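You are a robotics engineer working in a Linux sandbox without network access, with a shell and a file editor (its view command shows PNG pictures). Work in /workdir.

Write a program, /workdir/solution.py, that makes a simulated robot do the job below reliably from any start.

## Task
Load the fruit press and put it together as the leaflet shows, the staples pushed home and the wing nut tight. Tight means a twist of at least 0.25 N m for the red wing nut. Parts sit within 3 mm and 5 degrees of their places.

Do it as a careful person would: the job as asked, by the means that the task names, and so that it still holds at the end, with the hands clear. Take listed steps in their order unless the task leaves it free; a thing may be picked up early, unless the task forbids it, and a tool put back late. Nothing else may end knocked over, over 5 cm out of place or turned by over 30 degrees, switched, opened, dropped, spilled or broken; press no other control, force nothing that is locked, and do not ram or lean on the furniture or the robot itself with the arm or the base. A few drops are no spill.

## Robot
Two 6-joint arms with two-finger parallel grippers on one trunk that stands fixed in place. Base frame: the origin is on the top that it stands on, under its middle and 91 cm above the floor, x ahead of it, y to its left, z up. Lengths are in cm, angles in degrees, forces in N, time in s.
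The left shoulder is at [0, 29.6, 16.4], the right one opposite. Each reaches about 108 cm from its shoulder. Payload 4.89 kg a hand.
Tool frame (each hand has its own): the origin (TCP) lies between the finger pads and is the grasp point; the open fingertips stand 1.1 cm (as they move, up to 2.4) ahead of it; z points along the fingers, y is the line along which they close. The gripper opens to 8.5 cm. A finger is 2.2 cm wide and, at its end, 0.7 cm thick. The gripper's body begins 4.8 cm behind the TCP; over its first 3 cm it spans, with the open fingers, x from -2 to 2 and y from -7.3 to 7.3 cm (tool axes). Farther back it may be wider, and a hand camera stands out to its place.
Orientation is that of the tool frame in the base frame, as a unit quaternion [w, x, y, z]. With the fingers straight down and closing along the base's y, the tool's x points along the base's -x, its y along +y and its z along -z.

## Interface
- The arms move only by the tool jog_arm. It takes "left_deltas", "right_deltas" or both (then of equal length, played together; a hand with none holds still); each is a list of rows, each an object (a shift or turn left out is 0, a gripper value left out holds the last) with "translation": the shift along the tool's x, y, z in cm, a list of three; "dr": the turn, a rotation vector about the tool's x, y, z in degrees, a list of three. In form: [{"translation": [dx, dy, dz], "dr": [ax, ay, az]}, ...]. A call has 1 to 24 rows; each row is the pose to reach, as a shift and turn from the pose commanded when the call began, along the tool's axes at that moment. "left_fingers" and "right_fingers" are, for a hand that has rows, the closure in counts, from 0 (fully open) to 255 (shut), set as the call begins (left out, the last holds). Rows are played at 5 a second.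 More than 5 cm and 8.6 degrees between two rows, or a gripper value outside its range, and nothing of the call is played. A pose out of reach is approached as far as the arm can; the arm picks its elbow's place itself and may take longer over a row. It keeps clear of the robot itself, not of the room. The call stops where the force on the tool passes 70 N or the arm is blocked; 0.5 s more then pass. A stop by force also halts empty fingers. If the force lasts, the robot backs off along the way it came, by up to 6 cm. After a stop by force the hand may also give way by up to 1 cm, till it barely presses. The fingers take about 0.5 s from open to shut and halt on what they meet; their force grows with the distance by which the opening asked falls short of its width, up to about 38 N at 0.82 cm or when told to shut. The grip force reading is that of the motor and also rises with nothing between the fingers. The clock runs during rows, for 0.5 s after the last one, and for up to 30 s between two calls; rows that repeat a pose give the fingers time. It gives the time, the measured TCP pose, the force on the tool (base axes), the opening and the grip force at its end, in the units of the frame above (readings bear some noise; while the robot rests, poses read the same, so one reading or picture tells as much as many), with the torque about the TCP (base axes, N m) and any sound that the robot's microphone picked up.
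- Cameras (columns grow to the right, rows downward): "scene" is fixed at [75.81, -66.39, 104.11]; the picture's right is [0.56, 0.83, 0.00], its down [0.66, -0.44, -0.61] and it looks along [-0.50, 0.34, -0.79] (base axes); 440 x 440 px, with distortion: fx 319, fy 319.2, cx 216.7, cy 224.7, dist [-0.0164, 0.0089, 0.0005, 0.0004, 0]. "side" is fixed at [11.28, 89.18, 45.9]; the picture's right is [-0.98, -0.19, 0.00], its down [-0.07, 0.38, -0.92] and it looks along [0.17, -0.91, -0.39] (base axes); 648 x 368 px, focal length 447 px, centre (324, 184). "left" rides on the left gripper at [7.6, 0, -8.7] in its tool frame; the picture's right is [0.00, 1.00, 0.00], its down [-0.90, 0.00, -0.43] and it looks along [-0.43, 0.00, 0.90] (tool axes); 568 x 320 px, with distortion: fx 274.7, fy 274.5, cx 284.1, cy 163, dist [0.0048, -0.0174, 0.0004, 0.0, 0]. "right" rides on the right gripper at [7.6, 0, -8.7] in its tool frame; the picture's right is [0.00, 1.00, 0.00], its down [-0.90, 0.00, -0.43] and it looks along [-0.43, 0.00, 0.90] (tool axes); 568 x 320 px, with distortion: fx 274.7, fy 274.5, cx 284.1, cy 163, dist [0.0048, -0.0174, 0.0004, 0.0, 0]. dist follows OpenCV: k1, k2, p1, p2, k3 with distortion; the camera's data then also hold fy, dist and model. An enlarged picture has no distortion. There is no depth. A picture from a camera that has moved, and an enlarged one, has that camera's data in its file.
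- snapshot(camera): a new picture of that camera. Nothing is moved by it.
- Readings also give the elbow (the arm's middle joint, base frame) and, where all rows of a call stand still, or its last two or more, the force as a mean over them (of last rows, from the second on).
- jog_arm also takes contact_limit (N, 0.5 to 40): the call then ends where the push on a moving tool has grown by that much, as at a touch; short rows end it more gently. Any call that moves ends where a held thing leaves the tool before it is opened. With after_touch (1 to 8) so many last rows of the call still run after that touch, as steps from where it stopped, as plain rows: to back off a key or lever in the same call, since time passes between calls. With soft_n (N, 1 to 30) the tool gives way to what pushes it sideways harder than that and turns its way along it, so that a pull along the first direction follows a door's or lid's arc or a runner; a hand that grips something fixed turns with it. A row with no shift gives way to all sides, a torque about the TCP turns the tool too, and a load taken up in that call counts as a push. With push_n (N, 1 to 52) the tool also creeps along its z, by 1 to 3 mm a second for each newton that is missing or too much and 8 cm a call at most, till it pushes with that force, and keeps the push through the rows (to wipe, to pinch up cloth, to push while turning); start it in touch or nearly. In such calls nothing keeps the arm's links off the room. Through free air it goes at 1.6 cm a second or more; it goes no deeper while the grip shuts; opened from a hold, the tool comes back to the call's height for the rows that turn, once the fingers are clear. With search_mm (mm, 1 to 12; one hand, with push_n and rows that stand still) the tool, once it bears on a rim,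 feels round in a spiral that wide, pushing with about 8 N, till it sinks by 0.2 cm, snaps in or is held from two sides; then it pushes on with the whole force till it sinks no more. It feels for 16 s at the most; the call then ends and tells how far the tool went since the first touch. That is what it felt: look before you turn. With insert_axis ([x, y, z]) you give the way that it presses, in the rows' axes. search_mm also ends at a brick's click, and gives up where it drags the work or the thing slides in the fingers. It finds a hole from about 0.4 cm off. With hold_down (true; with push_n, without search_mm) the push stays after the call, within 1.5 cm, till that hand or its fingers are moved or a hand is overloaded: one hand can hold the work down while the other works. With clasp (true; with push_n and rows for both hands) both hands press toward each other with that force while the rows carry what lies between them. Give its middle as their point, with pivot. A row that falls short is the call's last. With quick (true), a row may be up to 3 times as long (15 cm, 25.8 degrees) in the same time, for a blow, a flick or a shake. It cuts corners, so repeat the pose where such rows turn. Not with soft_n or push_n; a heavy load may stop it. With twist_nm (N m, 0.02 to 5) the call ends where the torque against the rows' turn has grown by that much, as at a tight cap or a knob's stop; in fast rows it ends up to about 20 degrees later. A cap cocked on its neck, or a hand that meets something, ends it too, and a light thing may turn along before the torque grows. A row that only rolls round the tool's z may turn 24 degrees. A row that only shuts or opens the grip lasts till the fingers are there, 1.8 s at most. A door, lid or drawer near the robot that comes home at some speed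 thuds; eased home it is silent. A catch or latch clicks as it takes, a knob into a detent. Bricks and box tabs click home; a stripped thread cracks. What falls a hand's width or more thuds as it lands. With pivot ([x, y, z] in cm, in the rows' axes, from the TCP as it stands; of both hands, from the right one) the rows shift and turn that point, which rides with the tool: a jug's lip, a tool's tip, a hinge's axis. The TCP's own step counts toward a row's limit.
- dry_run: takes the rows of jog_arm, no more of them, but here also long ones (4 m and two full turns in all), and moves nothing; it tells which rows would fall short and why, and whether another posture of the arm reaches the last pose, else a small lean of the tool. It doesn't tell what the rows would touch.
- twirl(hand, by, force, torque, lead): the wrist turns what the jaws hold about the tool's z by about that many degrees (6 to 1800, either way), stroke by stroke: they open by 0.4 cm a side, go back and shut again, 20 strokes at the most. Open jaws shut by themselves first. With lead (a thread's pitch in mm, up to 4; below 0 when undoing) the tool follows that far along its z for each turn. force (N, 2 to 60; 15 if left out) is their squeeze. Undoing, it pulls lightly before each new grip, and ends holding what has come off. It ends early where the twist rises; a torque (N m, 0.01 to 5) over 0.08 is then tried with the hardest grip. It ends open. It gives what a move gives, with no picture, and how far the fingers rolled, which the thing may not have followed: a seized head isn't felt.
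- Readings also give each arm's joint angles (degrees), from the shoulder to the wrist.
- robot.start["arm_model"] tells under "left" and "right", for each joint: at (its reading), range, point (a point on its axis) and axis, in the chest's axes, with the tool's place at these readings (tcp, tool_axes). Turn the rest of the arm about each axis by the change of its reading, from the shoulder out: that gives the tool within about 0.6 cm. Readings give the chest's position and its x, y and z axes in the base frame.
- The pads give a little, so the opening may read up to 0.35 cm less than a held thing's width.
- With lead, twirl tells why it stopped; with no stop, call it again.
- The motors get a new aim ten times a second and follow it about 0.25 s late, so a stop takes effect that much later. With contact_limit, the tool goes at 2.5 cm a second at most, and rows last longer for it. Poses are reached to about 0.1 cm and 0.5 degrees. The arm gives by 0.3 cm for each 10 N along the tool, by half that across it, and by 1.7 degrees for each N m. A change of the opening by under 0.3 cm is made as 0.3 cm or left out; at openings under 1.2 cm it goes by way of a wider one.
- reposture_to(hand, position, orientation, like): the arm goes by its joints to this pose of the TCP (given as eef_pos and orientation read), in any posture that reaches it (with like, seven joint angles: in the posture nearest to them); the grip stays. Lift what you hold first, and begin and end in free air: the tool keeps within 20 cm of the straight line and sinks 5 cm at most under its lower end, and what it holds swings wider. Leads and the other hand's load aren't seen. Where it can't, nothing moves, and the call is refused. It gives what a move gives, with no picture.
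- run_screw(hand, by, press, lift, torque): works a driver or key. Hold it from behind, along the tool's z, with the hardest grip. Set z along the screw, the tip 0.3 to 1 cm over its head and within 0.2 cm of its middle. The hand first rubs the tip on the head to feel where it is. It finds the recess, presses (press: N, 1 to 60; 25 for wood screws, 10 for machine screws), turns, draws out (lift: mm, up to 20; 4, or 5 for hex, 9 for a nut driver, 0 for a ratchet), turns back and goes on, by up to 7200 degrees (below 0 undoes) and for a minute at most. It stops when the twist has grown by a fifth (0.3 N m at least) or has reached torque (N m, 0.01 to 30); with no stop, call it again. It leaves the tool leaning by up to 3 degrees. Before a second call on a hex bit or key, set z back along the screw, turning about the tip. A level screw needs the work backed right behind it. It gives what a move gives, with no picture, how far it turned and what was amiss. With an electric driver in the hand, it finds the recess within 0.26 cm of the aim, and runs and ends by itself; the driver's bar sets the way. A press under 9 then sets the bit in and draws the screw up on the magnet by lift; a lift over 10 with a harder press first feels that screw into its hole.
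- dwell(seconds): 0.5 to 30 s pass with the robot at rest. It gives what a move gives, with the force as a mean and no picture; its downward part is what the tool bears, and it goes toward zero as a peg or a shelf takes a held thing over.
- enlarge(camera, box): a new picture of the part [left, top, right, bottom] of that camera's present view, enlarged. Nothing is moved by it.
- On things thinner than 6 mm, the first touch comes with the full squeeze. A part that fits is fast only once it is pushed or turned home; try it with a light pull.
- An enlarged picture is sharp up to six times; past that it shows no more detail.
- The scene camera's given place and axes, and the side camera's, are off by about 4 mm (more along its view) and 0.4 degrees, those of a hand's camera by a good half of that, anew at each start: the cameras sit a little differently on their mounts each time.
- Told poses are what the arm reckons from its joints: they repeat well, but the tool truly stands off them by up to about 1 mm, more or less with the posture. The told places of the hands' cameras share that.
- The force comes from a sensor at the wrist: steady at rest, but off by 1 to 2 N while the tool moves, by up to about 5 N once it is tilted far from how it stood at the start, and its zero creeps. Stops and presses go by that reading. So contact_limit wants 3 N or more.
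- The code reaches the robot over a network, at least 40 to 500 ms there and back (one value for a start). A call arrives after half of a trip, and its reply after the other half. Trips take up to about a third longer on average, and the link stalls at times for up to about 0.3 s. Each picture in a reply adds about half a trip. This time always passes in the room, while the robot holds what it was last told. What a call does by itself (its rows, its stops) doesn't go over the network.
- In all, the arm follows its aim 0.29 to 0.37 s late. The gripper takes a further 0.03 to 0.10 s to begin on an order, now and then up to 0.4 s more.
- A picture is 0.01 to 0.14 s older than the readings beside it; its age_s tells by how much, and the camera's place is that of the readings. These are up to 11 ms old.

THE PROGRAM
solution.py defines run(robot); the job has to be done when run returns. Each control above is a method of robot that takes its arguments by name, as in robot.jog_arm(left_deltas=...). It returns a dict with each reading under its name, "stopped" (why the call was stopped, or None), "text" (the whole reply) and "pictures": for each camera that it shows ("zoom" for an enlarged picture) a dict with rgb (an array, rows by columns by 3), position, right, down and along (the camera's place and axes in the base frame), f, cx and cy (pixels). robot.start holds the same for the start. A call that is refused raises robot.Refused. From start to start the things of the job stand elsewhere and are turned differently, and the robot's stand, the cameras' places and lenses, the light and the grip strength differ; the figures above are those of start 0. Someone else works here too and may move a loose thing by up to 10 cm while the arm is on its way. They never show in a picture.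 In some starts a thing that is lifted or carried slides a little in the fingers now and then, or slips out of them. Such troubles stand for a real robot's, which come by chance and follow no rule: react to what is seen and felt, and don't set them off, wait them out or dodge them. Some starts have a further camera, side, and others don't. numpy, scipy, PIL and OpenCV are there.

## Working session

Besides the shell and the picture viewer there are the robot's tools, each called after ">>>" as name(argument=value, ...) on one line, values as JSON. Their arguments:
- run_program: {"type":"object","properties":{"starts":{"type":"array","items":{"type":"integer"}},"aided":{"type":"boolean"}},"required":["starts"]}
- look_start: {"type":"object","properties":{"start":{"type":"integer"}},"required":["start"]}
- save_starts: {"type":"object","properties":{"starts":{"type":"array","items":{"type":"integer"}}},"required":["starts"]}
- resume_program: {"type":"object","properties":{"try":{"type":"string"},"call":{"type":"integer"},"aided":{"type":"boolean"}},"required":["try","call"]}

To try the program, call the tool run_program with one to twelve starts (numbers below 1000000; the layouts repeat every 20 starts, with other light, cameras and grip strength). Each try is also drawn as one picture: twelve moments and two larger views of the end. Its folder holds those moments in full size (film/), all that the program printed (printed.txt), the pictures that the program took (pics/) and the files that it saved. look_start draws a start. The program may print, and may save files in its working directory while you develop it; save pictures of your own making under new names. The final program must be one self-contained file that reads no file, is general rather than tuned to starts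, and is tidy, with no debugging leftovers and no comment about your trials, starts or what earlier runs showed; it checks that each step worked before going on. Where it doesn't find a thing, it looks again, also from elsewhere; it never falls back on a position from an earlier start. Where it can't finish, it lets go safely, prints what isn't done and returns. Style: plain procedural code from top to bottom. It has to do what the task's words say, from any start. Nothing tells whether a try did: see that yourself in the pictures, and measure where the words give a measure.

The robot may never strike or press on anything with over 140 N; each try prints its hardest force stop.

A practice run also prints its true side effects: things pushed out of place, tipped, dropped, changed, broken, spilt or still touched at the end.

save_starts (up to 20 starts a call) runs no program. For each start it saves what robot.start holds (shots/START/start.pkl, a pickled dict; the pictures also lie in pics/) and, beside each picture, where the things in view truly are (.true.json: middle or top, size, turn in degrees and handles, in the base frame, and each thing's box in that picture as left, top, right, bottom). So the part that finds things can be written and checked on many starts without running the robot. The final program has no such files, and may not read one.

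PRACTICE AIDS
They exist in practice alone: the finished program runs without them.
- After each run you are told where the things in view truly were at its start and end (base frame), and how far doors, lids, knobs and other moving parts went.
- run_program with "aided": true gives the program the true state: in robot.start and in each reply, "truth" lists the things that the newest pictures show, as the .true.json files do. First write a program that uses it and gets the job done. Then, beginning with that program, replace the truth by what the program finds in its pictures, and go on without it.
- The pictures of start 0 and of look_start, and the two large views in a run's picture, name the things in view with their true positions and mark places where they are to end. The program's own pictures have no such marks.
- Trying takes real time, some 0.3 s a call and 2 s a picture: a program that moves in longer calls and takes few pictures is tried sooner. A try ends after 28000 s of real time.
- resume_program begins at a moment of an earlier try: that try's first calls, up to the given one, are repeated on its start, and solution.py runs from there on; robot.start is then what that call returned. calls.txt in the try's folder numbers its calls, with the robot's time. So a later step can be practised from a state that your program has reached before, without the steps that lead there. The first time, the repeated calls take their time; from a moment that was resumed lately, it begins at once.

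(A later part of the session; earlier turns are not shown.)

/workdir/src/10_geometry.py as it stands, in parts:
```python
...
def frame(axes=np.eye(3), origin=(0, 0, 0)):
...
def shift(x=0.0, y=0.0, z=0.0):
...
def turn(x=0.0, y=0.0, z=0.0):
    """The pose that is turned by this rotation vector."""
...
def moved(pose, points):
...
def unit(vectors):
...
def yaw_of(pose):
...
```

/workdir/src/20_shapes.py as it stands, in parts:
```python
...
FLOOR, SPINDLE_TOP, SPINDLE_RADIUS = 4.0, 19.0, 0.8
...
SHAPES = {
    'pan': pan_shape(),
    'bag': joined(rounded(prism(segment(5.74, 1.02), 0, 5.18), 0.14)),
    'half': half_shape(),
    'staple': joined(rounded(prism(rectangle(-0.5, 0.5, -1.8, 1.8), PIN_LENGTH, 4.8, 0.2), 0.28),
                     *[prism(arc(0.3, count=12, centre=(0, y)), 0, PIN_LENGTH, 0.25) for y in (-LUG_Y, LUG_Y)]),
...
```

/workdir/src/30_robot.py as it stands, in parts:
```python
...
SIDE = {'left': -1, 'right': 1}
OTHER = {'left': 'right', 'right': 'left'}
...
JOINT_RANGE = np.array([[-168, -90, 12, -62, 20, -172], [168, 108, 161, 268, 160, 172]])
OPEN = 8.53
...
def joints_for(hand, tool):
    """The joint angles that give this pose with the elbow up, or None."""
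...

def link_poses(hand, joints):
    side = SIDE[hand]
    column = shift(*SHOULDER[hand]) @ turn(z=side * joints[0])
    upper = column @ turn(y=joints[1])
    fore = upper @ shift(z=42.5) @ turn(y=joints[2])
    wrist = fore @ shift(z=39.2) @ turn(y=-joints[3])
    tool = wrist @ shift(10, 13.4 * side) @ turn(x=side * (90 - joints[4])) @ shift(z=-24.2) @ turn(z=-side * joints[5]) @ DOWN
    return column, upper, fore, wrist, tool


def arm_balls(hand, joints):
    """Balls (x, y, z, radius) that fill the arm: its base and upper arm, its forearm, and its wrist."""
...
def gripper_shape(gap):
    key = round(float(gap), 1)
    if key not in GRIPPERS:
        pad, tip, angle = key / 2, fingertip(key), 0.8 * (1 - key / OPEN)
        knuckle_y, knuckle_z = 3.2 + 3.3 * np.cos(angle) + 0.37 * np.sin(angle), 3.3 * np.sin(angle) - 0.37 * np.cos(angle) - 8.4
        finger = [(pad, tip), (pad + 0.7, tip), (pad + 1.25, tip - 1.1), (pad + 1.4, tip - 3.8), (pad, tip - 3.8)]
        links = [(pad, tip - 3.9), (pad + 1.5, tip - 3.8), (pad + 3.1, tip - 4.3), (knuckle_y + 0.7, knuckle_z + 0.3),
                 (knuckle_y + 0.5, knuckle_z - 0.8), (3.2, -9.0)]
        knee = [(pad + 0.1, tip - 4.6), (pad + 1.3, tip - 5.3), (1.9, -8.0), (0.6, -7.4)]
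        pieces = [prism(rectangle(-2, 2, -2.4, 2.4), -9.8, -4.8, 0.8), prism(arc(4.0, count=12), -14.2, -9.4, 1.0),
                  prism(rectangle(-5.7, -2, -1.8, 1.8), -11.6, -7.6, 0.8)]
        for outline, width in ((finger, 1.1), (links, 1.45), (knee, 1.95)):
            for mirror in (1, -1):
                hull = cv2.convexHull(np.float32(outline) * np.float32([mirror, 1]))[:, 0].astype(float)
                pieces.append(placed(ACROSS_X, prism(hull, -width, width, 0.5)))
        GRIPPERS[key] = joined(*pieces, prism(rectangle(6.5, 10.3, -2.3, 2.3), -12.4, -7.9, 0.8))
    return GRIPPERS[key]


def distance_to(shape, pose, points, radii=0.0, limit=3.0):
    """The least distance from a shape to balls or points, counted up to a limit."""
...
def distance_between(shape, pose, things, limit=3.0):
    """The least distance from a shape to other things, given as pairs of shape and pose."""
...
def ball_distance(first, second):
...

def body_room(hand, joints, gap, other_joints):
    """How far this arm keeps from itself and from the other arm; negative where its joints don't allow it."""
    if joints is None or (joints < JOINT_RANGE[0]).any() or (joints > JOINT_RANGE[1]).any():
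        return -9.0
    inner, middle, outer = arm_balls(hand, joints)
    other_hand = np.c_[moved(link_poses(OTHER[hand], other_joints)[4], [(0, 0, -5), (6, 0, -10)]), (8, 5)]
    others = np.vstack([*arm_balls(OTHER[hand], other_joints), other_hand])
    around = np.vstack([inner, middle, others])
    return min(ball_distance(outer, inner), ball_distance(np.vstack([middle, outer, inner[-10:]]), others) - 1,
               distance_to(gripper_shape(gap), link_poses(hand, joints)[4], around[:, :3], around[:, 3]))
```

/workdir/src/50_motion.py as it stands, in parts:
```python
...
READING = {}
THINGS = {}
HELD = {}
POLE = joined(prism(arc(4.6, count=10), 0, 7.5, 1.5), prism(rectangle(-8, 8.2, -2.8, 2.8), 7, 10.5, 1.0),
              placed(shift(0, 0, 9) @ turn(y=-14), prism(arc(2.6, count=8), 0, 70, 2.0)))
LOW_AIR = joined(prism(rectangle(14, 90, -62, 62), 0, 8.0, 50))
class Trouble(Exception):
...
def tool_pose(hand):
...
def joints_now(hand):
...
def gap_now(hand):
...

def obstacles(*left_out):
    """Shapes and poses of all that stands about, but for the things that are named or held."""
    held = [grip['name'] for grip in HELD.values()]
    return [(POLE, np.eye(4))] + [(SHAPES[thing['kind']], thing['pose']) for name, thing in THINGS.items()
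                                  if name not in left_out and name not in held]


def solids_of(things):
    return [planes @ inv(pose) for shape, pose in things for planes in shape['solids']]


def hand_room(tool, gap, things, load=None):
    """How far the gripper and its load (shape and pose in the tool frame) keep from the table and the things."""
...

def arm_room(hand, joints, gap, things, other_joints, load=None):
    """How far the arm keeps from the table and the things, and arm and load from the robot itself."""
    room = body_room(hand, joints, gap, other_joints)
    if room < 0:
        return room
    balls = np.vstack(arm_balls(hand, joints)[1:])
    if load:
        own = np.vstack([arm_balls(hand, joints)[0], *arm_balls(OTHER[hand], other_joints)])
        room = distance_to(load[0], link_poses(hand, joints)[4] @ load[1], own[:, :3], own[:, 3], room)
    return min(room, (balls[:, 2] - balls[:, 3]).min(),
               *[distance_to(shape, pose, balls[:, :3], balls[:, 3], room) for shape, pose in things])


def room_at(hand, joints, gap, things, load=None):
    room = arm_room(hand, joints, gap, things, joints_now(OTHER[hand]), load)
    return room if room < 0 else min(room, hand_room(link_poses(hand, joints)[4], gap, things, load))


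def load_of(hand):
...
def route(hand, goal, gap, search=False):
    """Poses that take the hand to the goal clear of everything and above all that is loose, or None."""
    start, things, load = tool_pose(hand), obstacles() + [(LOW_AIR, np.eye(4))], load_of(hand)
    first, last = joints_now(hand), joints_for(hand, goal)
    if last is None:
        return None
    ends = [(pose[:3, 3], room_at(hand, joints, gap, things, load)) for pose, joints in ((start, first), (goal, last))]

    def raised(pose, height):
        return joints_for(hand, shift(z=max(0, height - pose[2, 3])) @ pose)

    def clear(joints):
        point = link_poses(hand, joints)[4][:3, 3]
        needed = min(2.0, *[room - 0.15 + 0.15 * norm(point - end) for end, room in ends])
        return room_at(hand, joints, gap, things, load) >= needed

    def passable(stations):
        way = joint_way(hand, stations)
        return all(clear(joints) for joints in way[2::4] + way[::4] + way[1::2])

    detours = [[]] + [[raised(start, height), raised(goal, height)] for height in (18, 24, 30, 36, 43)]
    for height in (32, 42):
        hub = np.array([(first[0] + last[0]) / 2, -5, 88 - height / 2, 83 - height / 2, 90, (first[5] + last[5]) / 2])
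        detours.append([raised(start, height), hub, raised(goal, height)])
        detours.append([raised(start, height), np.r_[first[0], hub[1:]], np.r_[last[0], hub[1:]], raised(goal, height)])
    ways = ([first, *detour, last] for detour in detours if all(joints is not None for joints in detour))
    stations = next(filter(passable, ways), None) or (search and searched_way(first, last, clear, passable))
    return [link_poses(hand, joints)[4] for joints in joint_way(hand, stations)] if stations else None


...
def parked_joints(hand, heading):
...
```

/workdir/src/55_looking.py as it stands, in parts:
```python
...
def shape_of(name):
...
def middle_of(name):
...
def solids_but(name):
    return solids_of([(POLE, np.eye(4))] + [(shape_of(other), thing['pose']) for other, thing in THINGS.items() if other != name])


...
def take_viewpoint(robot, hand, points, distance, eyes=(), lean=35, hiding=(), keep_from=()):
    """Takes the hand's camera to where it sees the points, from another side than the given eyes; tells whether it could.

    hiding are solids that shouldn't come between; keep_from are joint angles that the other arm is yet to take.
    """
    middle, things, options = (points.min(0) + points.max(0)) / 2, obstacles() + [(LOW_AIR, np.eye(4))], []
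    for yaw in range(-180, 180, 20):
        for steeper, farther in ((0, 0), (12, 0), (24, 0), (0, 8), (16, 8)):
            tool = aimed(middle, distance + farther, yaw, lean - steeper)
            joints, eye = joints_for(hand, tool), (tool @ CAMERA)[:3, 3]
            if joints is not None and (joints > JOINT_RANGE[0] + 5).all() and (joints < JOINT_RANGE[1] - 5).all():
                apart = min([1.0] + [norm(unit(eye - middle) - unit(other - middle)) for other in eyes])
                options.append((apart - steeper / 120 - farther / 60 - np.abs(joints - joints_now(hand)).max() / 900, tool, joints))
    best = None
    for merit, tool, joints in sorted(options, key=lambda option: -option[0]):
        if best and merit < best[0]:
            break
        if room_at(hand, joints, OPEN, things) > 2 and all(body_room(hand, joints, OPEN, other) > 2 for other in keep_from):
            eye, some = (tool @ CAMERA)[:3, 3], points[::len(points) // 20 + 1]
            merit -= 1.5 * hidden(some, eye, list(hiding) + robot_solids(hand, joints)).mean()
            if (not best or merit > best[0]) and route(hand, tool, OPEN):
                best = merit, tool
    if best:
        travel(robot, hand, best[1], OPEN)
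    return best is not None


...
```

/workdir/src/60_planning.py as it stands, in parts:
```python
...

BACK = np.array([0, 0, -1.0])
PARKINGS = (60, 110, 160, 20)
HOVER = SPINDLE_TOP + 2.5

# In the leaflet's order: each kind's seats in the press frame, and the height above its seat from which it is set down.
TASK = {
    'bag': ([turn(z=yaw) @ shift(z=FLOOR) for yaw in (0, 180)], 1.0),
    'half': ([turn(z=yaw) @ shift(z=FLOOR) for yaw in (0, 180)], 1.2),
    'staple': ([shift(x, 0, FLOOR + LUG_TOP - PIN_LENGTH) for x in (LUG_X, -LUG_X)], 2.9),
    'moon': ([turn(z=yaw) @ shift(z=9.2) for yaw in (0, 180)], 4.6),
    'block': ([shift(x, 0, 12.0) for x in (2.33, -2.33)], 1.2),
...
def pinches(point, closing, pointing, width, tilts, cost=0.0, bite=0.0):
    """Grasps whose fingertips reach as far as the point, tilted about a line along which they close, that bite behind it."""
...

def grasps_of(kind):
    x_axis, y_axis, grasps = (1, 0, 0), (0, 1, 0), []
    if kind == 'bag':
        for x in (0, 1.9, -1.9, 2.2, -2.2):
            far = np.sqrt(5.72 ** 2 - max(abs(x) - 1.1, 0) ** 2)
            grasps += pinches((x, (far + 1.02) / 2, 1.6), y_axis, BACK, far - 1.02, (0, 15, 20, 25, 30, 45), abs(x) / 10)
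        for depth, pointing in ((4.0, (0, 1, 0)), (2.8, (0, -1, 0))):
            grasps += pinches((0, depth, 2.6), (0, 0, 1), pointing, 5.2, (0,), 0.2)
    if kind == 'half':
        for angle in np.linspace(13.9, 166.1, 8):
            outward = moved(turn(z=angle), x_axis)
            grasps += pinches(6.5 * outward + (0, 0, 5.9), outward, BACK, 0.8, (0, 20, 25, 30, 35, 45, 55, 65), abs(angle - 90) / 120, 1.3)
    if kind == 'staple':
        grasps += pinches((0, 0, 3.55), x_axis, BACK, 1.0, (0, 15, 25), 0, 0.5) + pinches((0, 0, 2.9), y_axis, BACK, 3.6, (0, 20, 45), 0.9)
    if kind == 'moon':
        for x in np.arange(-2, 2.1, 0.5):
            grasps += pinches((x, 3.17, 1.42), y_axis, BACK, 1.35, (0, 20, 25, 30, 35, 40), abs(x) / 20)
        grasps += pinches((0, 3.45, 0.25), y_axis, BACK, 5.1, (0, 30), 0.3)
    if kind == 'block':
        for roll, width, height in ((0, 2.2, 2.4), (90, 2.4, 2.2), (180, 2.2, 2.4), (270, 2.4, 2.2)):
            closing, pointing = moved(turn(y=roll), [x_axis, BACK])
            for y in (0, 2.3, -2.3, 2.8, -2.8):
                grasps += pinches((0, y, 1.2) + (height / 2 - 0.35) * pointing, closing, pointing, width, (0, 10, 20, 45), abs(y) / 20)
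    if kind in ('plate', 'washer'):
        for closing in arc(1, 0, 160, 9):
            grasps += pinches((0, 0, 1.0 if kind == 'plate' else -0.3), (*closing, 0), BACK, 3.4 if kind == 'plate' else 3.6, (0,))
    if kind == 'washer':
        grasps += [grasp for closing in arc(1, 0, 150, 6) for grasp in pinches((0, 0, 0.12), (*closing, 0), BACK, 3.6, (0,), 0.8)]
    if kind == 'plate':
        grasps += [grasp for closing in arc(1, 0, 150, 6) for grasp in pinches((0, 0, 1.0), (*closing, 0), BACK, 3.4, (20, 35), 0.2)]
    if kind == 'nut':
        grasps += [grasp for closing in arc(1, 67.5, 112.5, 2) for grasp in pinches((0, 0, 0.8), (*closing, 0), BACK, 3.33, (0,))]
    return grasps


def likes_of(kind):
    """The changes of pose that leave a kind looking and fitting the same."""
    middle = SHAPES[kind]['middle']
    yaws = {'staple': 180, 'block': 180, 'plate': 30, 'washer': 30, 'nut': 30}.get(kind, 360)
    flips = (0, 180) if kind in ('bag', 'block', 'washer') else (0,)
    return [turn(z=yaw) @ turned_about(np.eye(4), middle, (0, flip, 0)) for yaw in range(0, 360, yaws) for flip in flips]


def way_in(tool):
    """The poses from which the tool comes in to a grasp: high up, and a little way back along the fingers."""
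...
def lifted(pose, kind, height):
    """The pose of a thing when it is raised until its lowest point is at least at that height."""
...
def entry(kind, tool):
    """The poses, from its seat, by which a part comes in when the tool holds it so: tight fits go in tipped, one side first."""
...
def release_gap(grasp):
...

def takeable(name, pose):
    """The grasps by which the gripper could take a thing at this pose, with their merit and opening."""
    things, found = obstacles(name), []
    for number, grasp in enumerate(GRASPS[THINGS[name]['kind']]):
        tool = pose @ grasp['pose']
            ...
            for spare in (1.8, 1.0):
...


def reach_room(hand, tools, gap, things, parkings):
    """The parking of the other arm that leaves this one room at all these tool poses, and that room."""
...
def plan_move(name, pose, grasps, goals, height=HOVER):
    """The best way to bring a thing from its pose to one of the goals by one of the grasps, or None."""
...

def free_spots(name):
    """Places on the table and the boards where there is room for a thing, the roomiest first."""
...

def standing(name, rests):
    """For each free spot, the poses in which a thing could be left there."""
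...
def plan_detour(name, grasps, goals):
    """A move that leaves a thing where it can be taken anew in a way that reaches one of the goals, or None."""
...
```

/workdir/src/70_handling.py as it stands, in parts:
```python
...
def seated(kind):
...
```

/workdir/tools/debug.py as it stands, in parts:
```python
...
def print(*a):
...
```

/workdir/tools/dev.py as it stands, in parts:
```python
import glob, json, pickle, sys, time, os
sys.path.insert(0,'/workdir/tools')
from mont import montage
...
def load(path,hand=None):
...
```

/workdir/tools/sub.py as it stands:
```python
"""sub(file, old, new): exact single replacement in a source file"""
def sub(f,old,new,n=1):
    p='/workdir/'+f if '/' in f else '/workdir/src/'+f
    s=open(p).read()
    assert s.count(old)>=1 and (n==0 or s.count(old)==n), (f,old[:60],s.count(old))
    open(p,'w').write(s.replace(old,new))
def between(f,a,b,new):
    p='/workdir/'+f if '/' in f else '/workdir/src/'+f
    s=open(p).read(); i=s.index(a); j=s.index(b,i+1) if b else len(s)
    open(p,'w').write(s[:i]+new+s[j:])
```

View /workdir/v/a.png

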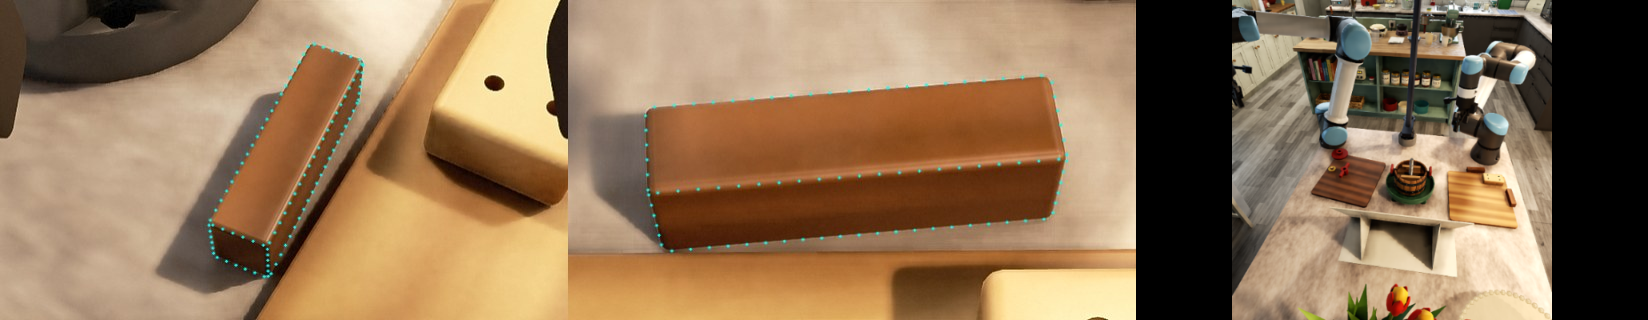

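```bash
cd /workdir; cat > /tmp/e2.py <<'E'
import sys; sys.path.insert(0,'/workdir/tools')
from sub import *
sub('60_planning.py','''            for y in (0, 2.3, -2.3, 2.8, -2.8):
                grasps += pinches((0, y, 1.2) + (height / 2 - 0.35) * pointing, closing, pointing, width, (0, 10, 20, 45), abs(y) / 20)
''','''            for y in (0, 2.3, -2.3, 2.8, -2.8):
                grasps += pinches((0, y, 1.2) + (height / 2 - 0.35) * pointing, closing, pointing, width, (0, 10, 20, 45), abs(y) / 20)
            grasps += pinches((0, 0, 1.2) - 0.25 * pointing, closing, pointing, width, (0, 20), 0.7)
''')
E
python3 /tmp/e2.py; ls runs/010_start26/*.pkl | tr '\n' ' '; grep -n "staple 2" runs/010_start26/log.txt | cut -c1-150 | head; cat > /tmp/p7.py <<'E'
exec(open('/workdir/tools/dev.py').read())
for f,name in [('011_start39/state396','block 1'),('010_start26/'+sys.argv[1],'staple 2')]:
    T,H,M,R,c=pickle.load(open('/workdir/runs/%s.pkl'%f,'rb')); THINGS.clear(); THINGS.update(T); READING['tried']=[]
    kind=THINGS[name]['kind']; print(name,middle_of(name),yaw_of(THINGS[name]['pose']))
    free=[s for s in range(2) if s not in [THINGS[o]['seat'] for o in seated(kind)]]
    goals=[THINGS['pan']['pose']@TASK[kind][0][s]@l for s in free for l in likes_of(kind)]
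    G=takeable(name,THINGS[name]['pose']); print(len(G),free)
    for g in G[:14]:
        t=THINGS[name]['pose']@g['pose']; tools=[t,*way_in(t),lifted(THINGS[name]['pose'],kind,11)@g['pose']]
        print(g['number'],t[:3,2],[ (h,'%.1f'%reach_room(h,tools,g['opening'],obstacles(name),PARKINGS)[1]) for h in SIDE])
    t0=time.time(); m=plan_move(name,THINGS[name]['pose'],G,goals); print(m and (m['hand'],m['grasp']['number']),time.time()-t0)
    if not m: m=plan_detour(name,G,goals); print('detour',m and (m['hand'],m['grasp']['number']),time.time()-t0)
E
python3 /tmp/p7.py $(ls runs/010_start26 | grep state | sort -V | tail -1 | sed 's/.pkl//')
```

```text
runs/010_start26/f066_examine.pkl runs/010_start26/f074_held.pkl runs/010_start26/f078_sight_pan.pkl runs/010_start26/f080_held.pkl runs/010_start26/f084_held.pkl runs/010_start26/f088_held.pkl runs/010_start26/f092_sight_pan.pkl runs/010_start26/f094_check_seat.pkl runs/010_start26/f100_examine.pkl runs/010_start26/f108_held.pkl runs/010_start26/f113_sight_pan.pkl runs/010_start26/f115_held.pkl runs/010_start26/f119_held.pkl runs/010_start26/f123_held.pkl runs/010_start26/f127_sight_pan.pkl runs/010_start26/f129_check_seat.pkl runs/010_start26/f135_examine.pkl runs/010_start26/f143_held.pkl runs/010_start26/f149_sight_pan.pkl runs/010_start26/f151_held.pkl runs/010_start26/f155_held.pkl runs/010_start26/f160_held.pkl runs/010_start26/f164_sight_pan.pkl runs/010_start26/f166_check_seat.pkl runs/010_start26/f173_examine.pkl runs/010_start26/f181_held.pkl runs/010_start26/f189_sight_pan.pkl runs/010_start26/f191_held.pkl runs/010_start26/f195_held.pkl runs/010_start26/f200_held.pkl runs/010_start26/f206_held.pkl runs/010_start26/f212_held.pkl runs/010_start26/f218_held.pkl runs/010_start26/f224_held.pkl runs/010_start26/f237_examine.pkl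 runs/010_start26/f245_held.pkl runs/010_start26/f252_sight_pan.pkl runs/010_start26/f254_held.pkl runs/010_start26/f258_held.pkl runs/010_start26/f263_held.pkl runs/010_start26/f269_held.pkl runs/010_start26/f274_held.pkl runs/010_start26/f278_sight_pan.pkl runs/010_start26/f280_check_seat.pkl runs/010_start26/f287_examine.pkl runs/010_start26/state129.pkl runs/010_start26/state166.pkl runs/010_start26/state231.pkl runs/010_start26/state280.pkl runs/010_start26/state59.pkl runs/010_start26/state94.pkl runs/010_start26/survey35.pkl runs/010_start26/survey59.pkl 9:[35 72s] stock staple 2 0.30 [19.71 43.96  4.19] yaw 93.2 tilt 5.1 | err [ 0.01 -0.14  0.19] true yaw -86 tilt 0
27:[59 161s] stock staple 2 0.31 [19.72 43.97  4.15] yaw 92.8 tilt 4.8 | err [ 0.02 -0.13  0.15] true yaw -86 tilt 0
block 1 [19.   35.83  1.11] 5.899117467785317
6 [0, 1]
70 [ 0.02 -0.34 -0.94] [('left', '-9.0'), ('right', '-9.0')]
71 [ 0.02 -0.34 -0.94] [('left', '-9.0'), ('right', '-9.0')]
72 [-0.01 -0.   -1.  ] [('left', '-9.0'), ('right', '-0.2')]
73 [-0.01 -0.   -1.  ] [('left', '-9.0'), ('right', '-0.2')]
74 [-0.05  0.34 -0.94] [('left', '-9.0'), ('right', '1.3')]
75 [-0.05  0.34 -0.94] [('left', '-9.0'), ('right', '1.3')]
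None 0.11295175552368164
detour ('right', 75) 3.2567598819732666
staple 2 [19.72 43.97  4.15] 92.81387063893077
20 [0, 1]
0 [ 0.5   0.01 -0.87] [('left', '-9.0'), ('right', '-6.7')]
1 [ 0.5   0.01 -0.87] [('left', '-9.0'), ('right', '-6.1')]
2 [ 0.34  0.   -0.94] [('left', '-9.0'), ('right', '-6.5')]
3 [ 0.34  0.   -0.94] [('left', '-9.0'), ('right', '-3.2')]
4 [ 0.08 -0.01 -1.  ] [('left', '-9.0'), ('right', '-3.9')]
5 [ 0.08 -0.01 -1.  ] [('left', '-9.0'), ('right', '-0.2')]
6 [-0.18 -0.02 -0.98] [('left', '-2.8'), ('right', '-9.0')]
7 [-0.18 -0.02 -0.98] [('left', '-2.4'), ('right', '-9.0')]
8 [-0.35 -0.03 -0.94] [('left', '-1.8'), ('right', '-9.0')]
9 [-0.35 -0.03 -0.94] [('left', '-0.5'), ('right', '-9.0')]
10 [ 0.02  0.7  -0.72] [('left', '-9.0'), ('right', '-0.2')]
11 [ 0.02  0.7  -0.72] [('left', '-9.0'), ('right', '-0.2')]
12 [ 0.06  0.33 -0.94] [('left', '-9.0'), ('right', '-0.6')]
13 [ 0.06  0.33 -0.94] [('left', '-9.0'), ('right', '-2.0')]
None 0.6035146713256836
detour None 3.8169918060302734
```

```bash
cd /workdir; cat > /tmp/e3.py <<'E'
import sys; sys.path.insert(0,'/workdir/tools')
from sub import *
between('30_robot.py','def body_room(',None,'''def body_room(hand, joints, gap, other_joints, other_gap=OPEN):
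    """How far this arm keeps from itself and from the other arm; negative where its joints don't allow it."""
    if not allowed(joints):
        return -9.0
    inner, middle, outer = arm_balls(hand, joints)
    others, other_hand = np.vstack(arm_balls(OTHER[hand], other_joints)), (gripper_shape(other_gap), link_poses(OTHER[hand], other_joints)[4])
    moving, around, tool = np.vstack([middle, outer, inner[-10:]]), np.vstack([inner, middle, others]), link_poses(hand, joints)[4]
    return min(ball_distance(outer, inner), ball_distance(moving, others) - 1, distance_to(*other_hand, moving[:, :3], moving[:, 3] + 1),
               distance_to(gripper_shape(gap), tool, around[:, :3], around[:, 3]), distance_between(gripper_shape(gap), tool, [other_hand]))
''')
sub('30_robot.py','def link_poses(','''def allowed(joints, spare=0):
    return joints is not None and (joints > JOINT_RANGE[0] + spare).all() and (joints < JOINT_RANGE[1] - spare).all()


def link_poses(''')
sub('30_robot.py',"key = round(float(gap), 1)","key = round(float(min(gap, OPEN)), 1)")
sub('55_looking.py',"if joints is not None and (joints > JOINT_RANGE[0] + 5).all() and (joints < JOINT_RANGE[1] - 5).all():","if allowed(joints, 5):")
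sub('55_looking.py',"apart = min([1.0] + [norm(unit(eye - middle) - unit(other - middle)) for other in eyes])","apart = 1.3 * min([0.9] + [norm(np.cross(unit(eye - middle), unit(other - middle))) for other in eyes])")
between('50_motion.py','def obstacles(','def solids_of','''def obstacles(left_out=None):
    """Shapes and poses of all things but one."""
    return [(POLE, np.eye(4))] + [(SHAPES[thing['kind']], thing['pose']) for name, thing in THINGS.items() if name != left_out]


''')
sub('50_motion.py','''def arm_room(hand, joints, gap, things, other_joints, load=None):
    """How far the arm keeps from the table and the things, and arm and load from the robot itself."""
    room = body_room(hand, joints, gap, other_joints)''','''def arm_room(hand, joints, gap, things, other_joints, load=None, other_gap=OPEN):
    """How far the arm keeps from the table and the things, and arm and load from the robot itself."""
    room = body_room(hand, joints, gap, other_joints, other_gap)''')
sub('50_motion.py','''        room = distance_to(load[0], link_poses(hand, joints)[4] @ load[1], own[:, :3], own[:, 3], room)
''','''        pose, other_hand = link_poses(hand, joints)[4] @ load[1], (gripper_shape(other_gap), link_poses(OTHER[hand], other_joints)[4])
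        room = distance_between(load[0], pose, [other_hand], distance_to(load[0], pose, own[:, :3], own[:, 3], room))
''')
sub('50_motion.py',"joints_now(OTHER[hand]), load)","joints_now(OTHER[hand]), load, gap_now(OTHER[hand]))")
sub('50_motion.py',"tool_pose(hand), obstacles() + [(LOW_AIR, np.eye(4))], load_of(hand)","tool_pose(hand), obstacles(HELD.get(hand, {}).get('name')) + [(LOW_AIR, np.eye(4))], load_of(hand)")
sub('55_looking.py',"    return solids_of([(POLE, np.eye(4))] + [(shape_of(other), thing['pose']) for other, thing in THINGS.items() if other != name])","    return solids_of(obstacles(name))")

between('60_planning.py','def grasps_of(','def likes_of','''def grasps_of(kind):
    """The grasps by which a kind is brought to its seat, and those by which it is picked up where it lies otherwise."""
    x_axis, y_axis, z_axis = np.eye(3)
    grasps = []
    if kind == 'bag':
        for x in (0, 1.9, -1.9, 2.2, -2.2):
            far = np.sqrt(5.72 ** 2 - max(abs(x) - 1.1, 0) ** 2)
            grasps += pinches((x, (far + 1.02) / 2, 1.6), y_axis, -z_axis, far - 1.02, (0, 15, 20, 25, 30, 45), abs(x) / 10)
        for x in (0, 2.0, -2.0):
            grasps += pinches((x, 3.6, 2.6), z_axis, y_axis, 5.2, (0, 35), 0.2) + pinches((x, 2.6, 2.6), z_axis, -y_axis, 5.2, (0, 35), 0.2)
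    if kind == 'half':
        for angle in np.linspace(13.9, 166.1, 8):
            outward, cost = moved(turn(z=angle), x_axis), abs(angle - 90) / 120
            grasps += pinches(6.5 * outward + (0, 0, 5.9), outward, -z_axis, 0.8, (0, 20, 25, 30, 35, 45, 55, 65), cost, 1.3)
            grasps += pinches(6.5 * outward + (0, 0, 2.6), outward, z_axis, 0.8, (0, 30, 55), cost + 0.3, 1.3)
    if kind == 'staple':
        grasps += pinches((0, 0, 3.55), x_axis, -z_axis, 1.0, (0, 15, 25, 35, 45), 0, 0.5)
        grasps += pinches((0, 0, 2.9), y_axis, -z_axis, 3.6, (0, 20, 45), 0.9)
        for side in (1, -1):
            grasps += pinches((0.38 * side, 0, 3.0), y_axis, side * x_axis, 3.6, (0, 30, 45), 1.0)
    if kind == 'moon':
        for x in np.arange(-2, 2.1, 0.5):
            grasps += pinches((x, 3.17, 1.42), y_axis, -z_axis, 1.35, (0, 20, 25, 30, 35, 40), abs(x) / 20)
        grasps += pinches((0, 3.45, 0.25), y_axis, -z_axis, 5.1, (0, 30), 0.3) + pinches((0, 3.45, 0.8), y_axis, z_axis, 5.1, (0, 20), 0.3)
        grasps += pinches((0, 4.2, 0.6), z_axis, -y_axis, 1.17, (0, 30), 0.3)
    if kind == 'block':
        for roll, width, height in ((0, 2.2, 2.4), (90, 2.4, 2.2), (180, 2.2, 2.4), (270, 2.4, 2.2)):
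            closing, pointing = moved(turn(y=roll), [x_axis, -z_axis])
            for y in (0, 2.3, -2.3, 2.8, -2.8):
                grasps += pinches((0, y, 1.2) + (height / 2 - 0.35) * pointing, closing, pointing, width, (0, 10, 20, 45), abs(y) / 20)
                grasps += pinches((0, y, 1.2) - 0.25 * pointing, closing, pointing, width, (0, 20, 35), 0.7 + abs(y) / 10)
    for yaw in range(0, 360, 20) if kind in ('plate', 'washer') else []:
        outward, closing = moved(turn(z=yaw), [x_axis, y_axis])
        if kind == 'plate':
            grasps += pinches(2.6 * outward + (0, 0, 0.4), z_axis, -outward, 0.8, (0,), 0.3)
            grasps += pinches(2.8 * outward + (0, 0, 1.3), closing, z_axis, 7.95, (0,), 0.3)
        if kind == 'plate' and yaw < 180:
            grasps += pinches((0, 0, 1.0), closing, -z_axis, 3.4, (0, 20, 35))
        if kind == 'washer' and yaw < 180:
            grasps += pinches((0, 0, -0.3), closing, -z_axis, 3.6, (0, 20, 35)) + pinches((0, 0, 0.1), closing, -z_axis, 3.6, (0,), 0.8)
    for side in (1, -1) if kind == 'nut' else []:
        flats = moved(turn(z=22.5 * side), y_axis)
        grasps += pinches((0, 0, 0.8), flats, -z_axis, 3.33, (0, 25, 40))
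        grasps += pinches((3.8 * side, 0, 2.7), y_axis, z_axis, 1.4, (0, 30), 0.3)
        for pointing in (y_axis, -y_axis):
            grasps += pinches((3.8 * side, 0, 2.1) + 0.6 * pointing, z_axis, pointing, 1.78, (0, 30, 50), 0.3)
    return grasps


''')
sub('60_planning.py',"BACK = np.array([0, 0, -1.0])\n","")
between('60_planning.py','def takeable(','def free_spots','''def openings(name, pose, grasps, things):
    """The grasps that have room among these things, each with its opening and merit."""
    kind, found = THINGS[name]['kind'], []
    for grasp in grasps:
        tool = pose @ grasp['pose']
        for spare in (1.8, 1.0) if hand_room(tool, grasp['width'], things) > 0.05 else []:
            room = min(hand_room(tool, grasp['width'] + spare, things + [(SHAPES[kind], pose)]) + 0.05,
                       hand_room(tool @ shift(z=-2), grasp['width'] + spare, things) - 0.05)
            if room > 0.15:
                merit = min(room, 0.5) + spare / 4 - grasp['cost'] - 0.3 * READING['tried'].count((kind, grasp['number']))
                found.append({**grasp, 'opening': min(grasp['width'] + spare, OPEN), 'merit': merit})
                break
    return sorted(found, key=lambda grasp: -grasp['merit'])


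def takeable(name, pose):
    from_above = [grasp for grasp in GRASPS[THINGS[name]['kind']] if (pose @ grasp['pose'])[2, 2] < -0.35]
    return openings(name, pose, from_above, obstacles(name))


def placings(name, grasps, goals):
    """The pairs of grasp and goal that leave the gripper room to let go, with their merits, the best first."""
    things, options = obstacles(name), []
    for goal in goals:
        steepest = -0.99 if THINGS[name]['kind'] == 'nut' and goal[2, 3] > FLOOR else -0.35
        for grasp in grasps:
            tool = goal @ grasp['pose']
            room = hand_room(tool, release_gap(grasp), things) if tool[2, 2] < steepest else -1
            if room > 0.05:
                options.append((grasp['merit'] + 1.5 * min(room, 0.5) + 0.5 * min(room, 1.1), grasp, goal))
    return sorted(options, key=lambda option: -option[0])


def reach_room(hand, tools, gap, things, parkings=PARKINGS):
    """The parking of the other arm that leaves this one room at all these tool poses, and that room."""
    ways, best = [joints_for(hand, tool) for tool in tools], (None, -9.0)
    for parking in parkings if all(map(allowed, ways)) else []:
        room = min(arm_room(hand, joints, gap, things, parked_joints(OTHER[hand], parking)) for joints in ways)
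        if room > best[1] + 0.3:
            best = parking, room
        if room > 1.5:
            break
    return best


def room_to_take(name, pose, hand, grasp):
    tool = pose @ grasp['pose']
    return reach_room(hand, [tool, *way_in(tool), lifted(pose, THINGS[name]['kind'], 11) @ grasp['pose']], grasp['opening'], obstacles(name))


def room_to_place(name, goal, hand, grasp, parkings=PARKINGS):
    kind, tool = THINGS[name]['kind'], goal @ grasp['pose']
    tools = [tool, way_in(tool)[0], lifted(goal, kind, HOVER if goal[2, 3] >= FLOOR - 0.1 else 11) @ grasp['pose']]
    tools += [goal @ step @ grasp['pose'] for step in entry(kind, grasp['pose'])[-2:-1]]
    return reach_room(hand, tools, release_gap(grasp), obstacles(name), parkings)


def plan_move(name, pose, grasps, goals):
    """The best way to bring a thing from its pose to one of the goals by one of the grasps, or None."""
    taking, best = {}, None
    for merit, grasp, goal in placings(name, grasps, goals):
        if best and merit < best['merit'] + 0.02:
            break
        for hand in SIDE:
            if (hand, grasp['number']) not in taking:
                taking[hand, grasp['number']] = room_to_take(name, pose, hand, grasp)
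            parking, room = taking[hand, grasp['number']]
            if room > 0.4:
                room = min(room, room_to_place(name, goal, hand, grasp, (parking,))[1])
            crossings = int(SIDE[hand] * (pose @ grasp['pose'])[1, 3] > 10) + int(SIDE[hand] * (goal @ grasp['pose'])[1, 2] < -0.2)
            total = merit - 0.2 * max(2 - room, 0) - 0.1 * crossings
            if room > 0.4 and (not best or total > best['merit']):
                best = {'hand': hand, 'grasp': grasp, 'goal': goal, 'parking': parking, 'merit': total}
    return best


def meeting_pose(name, hand, giving, taking):
    """A pose in mid-air at which this hand can hold a thing by one grasp while the other hand comes to take it by another, or None."""
    dice, things, taker, best = np.random.default_rng(0), obstacles(name) + [(LOW_AIR, np.eye(4))], OTHER[hand], (None, 1.0)
    for axes in Rotation.random(1500, dice).as_matrix():
        pose = frame(axes, dice.uniform((28, -30, 22), (52, 30, 42))) @ shift(*-shape_of(name)['middle'])
        tools = [pose @ grasp['pose'] @ shift(z=-back) for back in (0, PASSING) for grasp in (giving, taking)]
        if max(tools[0][2, 2], tools[1][2, 2]) > 0.25 or not allowed(joints_for(hand, tools[0]), 12):
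            continue
        ways = [joints_for(which, tool) for which, tool in zip((hand, taker) * 2, tools)]
        if all(allowed(joints, 12) for joints in ways):
            room = min(arm_room(taker, ways[3], taking['opening'], things, ways[0], other_gap=giving['width']),
                       arm_room(hand, ways[2], release_gap(giving), things, ways[1], other_gap=taking['width']),
                       arm_room(hand, ways[0], giving['width'], things, parked_joints(taker, PARKINGS[0])),
                       hand_room(tools[0], OPEN, things, (shape_of(name), inv(giving['pose']))), hand_room(tools[3], OPEN, things))
            meet = min(body_room(taker, ways[1], taking['opening'], ways[0], giving['width']),
                       body_room(hand, ways[0], release_gap(giving), ways[1], taking['width']))
            merit = room + 0.1 * min(norm(pose[:2, 3] - THINGS['pan']['pose'][:2, 3]), 20) - pose[2, 3] / 50
            if meet > 0.3 and room > 1.5 and merit > best[1]:
                best = pose, merit
    return best[0]


def plan_passing(name, hand, giving, goals):
    """How the other hand can take a thing from this one in mid-air, so that it reaches one of the goals; or None."""
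    afloat, misses = shift(z=100), set()
    giver = [(gripper_shape(giving['width']), afloat @ giving['pose'])]
    grasps = [grasp for grasp in GRASPS[THINGS[name]['kind']] if any((goal @ grasp['pose'])[2, 2] < -0.35 for goal in goals)]
    for _, grasp, goal in placings(name, openings(name, afloat, grasps, giver), goals):
        pairs = [(giving['pose'] @ shift(z=-max(back, 0)), grasp['pose'] @ shift(z=min(back, 0))) for back in (0, 2, -2, 5, -5)]
        if grasp['number'] in misses or any(distance_between(gripper_shape(release_gap(giving)), first, [(gripper_shape(grasp['opening']), second)]) < 0.5
                                            for first, second in pairs):
            continue
        parking, room = room_to_place(name, goal, OTHER[hand], grasp)
        meeting = meeting_pose(name, hand, giving, grasp) if room > 0.4 else None
        if meeting is not None:
            return {'hand': OTHER[hand], 'grasp': grasp, 'goal': goal, 'parking': parking, 'meeting': meeting}
        misses |= {grasp['number']} if room > 0.4 else set()
        if len(misses) > 5:
            break
    return None


def plan_handover(name, grasps, goals):
    """A move that only picks a thing up, by a grasp from which the other hand can take it on to one of the goals; or None."""
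    for grasp in grasps:
        for hand in SIDE:
            parking, room = room_to_take(name, THINGS[name]['pose'], hand, grasp)
            if room > 0.4 and plan_passing(name, hand, grasp, goals):
                return {'hand': hand, 'grasp': grasp, 'goal': None, 'parking': parking}
    return None


''')
sub('60_planning.py',"HOVER = SPINDLE_TOP + 2.5\n","HOVER = SPINDLE_TOP + 2.5\nPASSING = 11.0\n")
between('60_planning.py','def standing(',None,'''def standing(name):
    """For each free spot and each way in which a thing may be left lying there, its poses."""
    shape, kind = shape_of(name), THINGS[name]['kind']
    rests = [turn(y=90), turn(y=-90)] if kind == 'staple' else [turn(), turn(y=180)] if kind in ('bag', 'block') else [turn()]
    for spot in free_spots(name):
        for rest in rests:
            pose = rest @ shift(*-shape['middle'])
            pose = shift(z=-moved(pose, shape['edges'][:, :3])[:, 2].min()) @ pose
            poses = [shift(*spot) @ turn(z=yaw) @ pose for yaw in range(0, 360, 30)]
            yield [pose for pose in poses if distance_between(shape, shift(z=0.6) @ pose, obstacles(name)) > 0.5]


def plan_detour(name, grasps, goals):
    """A move that leaves a thing where it can be taken anew in a way that reaches one of the goals, or None."""
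    for poses in standing(name) if THINGS[name]['kind'] not in ('staple', 'washer') else []:
        for _ in range(3):
            move = plan_move(name, THINGS[name]['pose'], grasps, poses)
            if move is None:
                break
            if plan_move(name, move['goal'], takeable(name, move['goal']), goals):
                return move
            poses = [pose for pose in poses if pose is not move['goal']]
    return None


GRASPS = {kind: [{**grasp, 'number': number} for number, grasp in enumerate(grasps_of(kind))] for kind in TASK}
''')
E
python3 /tmp/e3.py; grep -n "obstacles()" src/*.py | cut -c1-170
```

```text
src/55_looking.py:95:    middle, things, options = (points.min(0) + points.max(0)) / 2, obstacles() + [(LOW_AIR, np.eye(4))], []
src/70_handling.py:223:    if hand_room(tool_at(place), gap_now(hand) + 0.4, obstacles()) < -0.05:
src/80_job.py:102:    origin, things = HELD[hand]['origin'], obstacles()
src/80_job.py:121:        if hand_room(tool_pose(hand), gap_now(hand), obstacles() + [(LOW_AIR, np.eye(4))]) < 1.5:
```

```bash
cd /workdir; ls runs/011_start31 | grep -vE '^(d[0-9]|f[0-9]|state|survey)' ; ls runs/011_start31/film; cat runs/011_start31/printed.txt | head; for f in runs/011_start31/*.json runs/011_start31/*.md; do [ -f $f ] && echo $f && head -c 1500 $f; done; grep -E "stroke|  t " runs/011_start31/log.txt | sed -E 's/ +/ /g' | cut -c1-130
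```

```text
calls.txt
film
film.png
log.txt
pics
printed.txt
solution.py
00_0s.png
01_37s.png
02_102s.png
03_155s.png
04_226s.png
05_321s.png
06_448s.png
07_628s.png
08_870s.png
09_1022s.png
10_1198s.png
11_1351s.png
[445] the fingers did not close on the block 2 as they should
[456] the block 2 is not where it was seen
[759] the press is put together
[650 1154s] stroke z 18.32 [4.6 5.7 1.6] [0.09, -0.22, 0.05] 0.0 gap 3.32 None
[660 1173s] stroke z 18.22 [1.4 5.1 4.4] [0.21, -0.04, 0.05] 0.0 gap 3.32 None
[670 1196s] stroke z 18.05 [0.8 2.8 5.6] [0.12, 0.25, 0.05] 0.0 gap 3.32 None
[680 1215s] stroke z 17.93 [1.9 3.1 3. ] [-0.04, 0.09, 0.05] 0.0 gap 3.32 None
[690 1238s] stroke z 17.78 [ 0.2 -0.6 3.7] [-0.05, 0.04, 0.05] 0.0 gap 3.32 None
[700 1257s] stroke z 17.68 [-0.3 -1.3 6.5] [0.05, 0.29, 0.06] 0.01 gap 3.32 None
[710 1280s] stroke z 17.49 [-0.9 0.2 5.5] [-0.01, 0.02, 0.04] 0.01 gap 3.32 None
[720 1299s] stroke z 17.36 [-0.2 0.2 3.7] [-0.19, -0.13, 0.05] 0.02 gap 3.32 None
[730 1318s] stroke z 17.26 [0.6 0.5 0.7] [0.06, 0.09, -0.32] 0.0 gap 3.32 None
[731 1319s] t -0.05 [1.1 0.1 0.6] 17.2 None
[733 1321s] t 0.32 [1.5 1. 0.7] 14.9 None
[735 1324s] t 0.29 [0.9 0. 2. ] 12.1 None
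[737 1326s] t 0.42 [ 1.1 -0.5 1. ] 9.2 None
[739 1329s] t 0.34 [-1. 0. 1.3] 6.1 None
[741 1331s] t 0.28 [ 1.3 -1.4 2.5] 3.0 None
[743 1334s] t 0.29 [-1.9 -0.2 2.5] 0.1 None
[745 1336s] t 0.26 [-0.1 -0.8 2.4] -2.9 None
[747 1338s] t 0.25 [ 0.6 -0.8 2.6] -5.8 None
[749 1341s] t 0.31 [3.3 0.5 0.4] -8.9 None
[751 1343s] t 0.23 [ 0.4 -0.6 1.1] -12.0 None
[753 1346s] t 0.50 [-0.2 0. 0.2] -14.5 None
```

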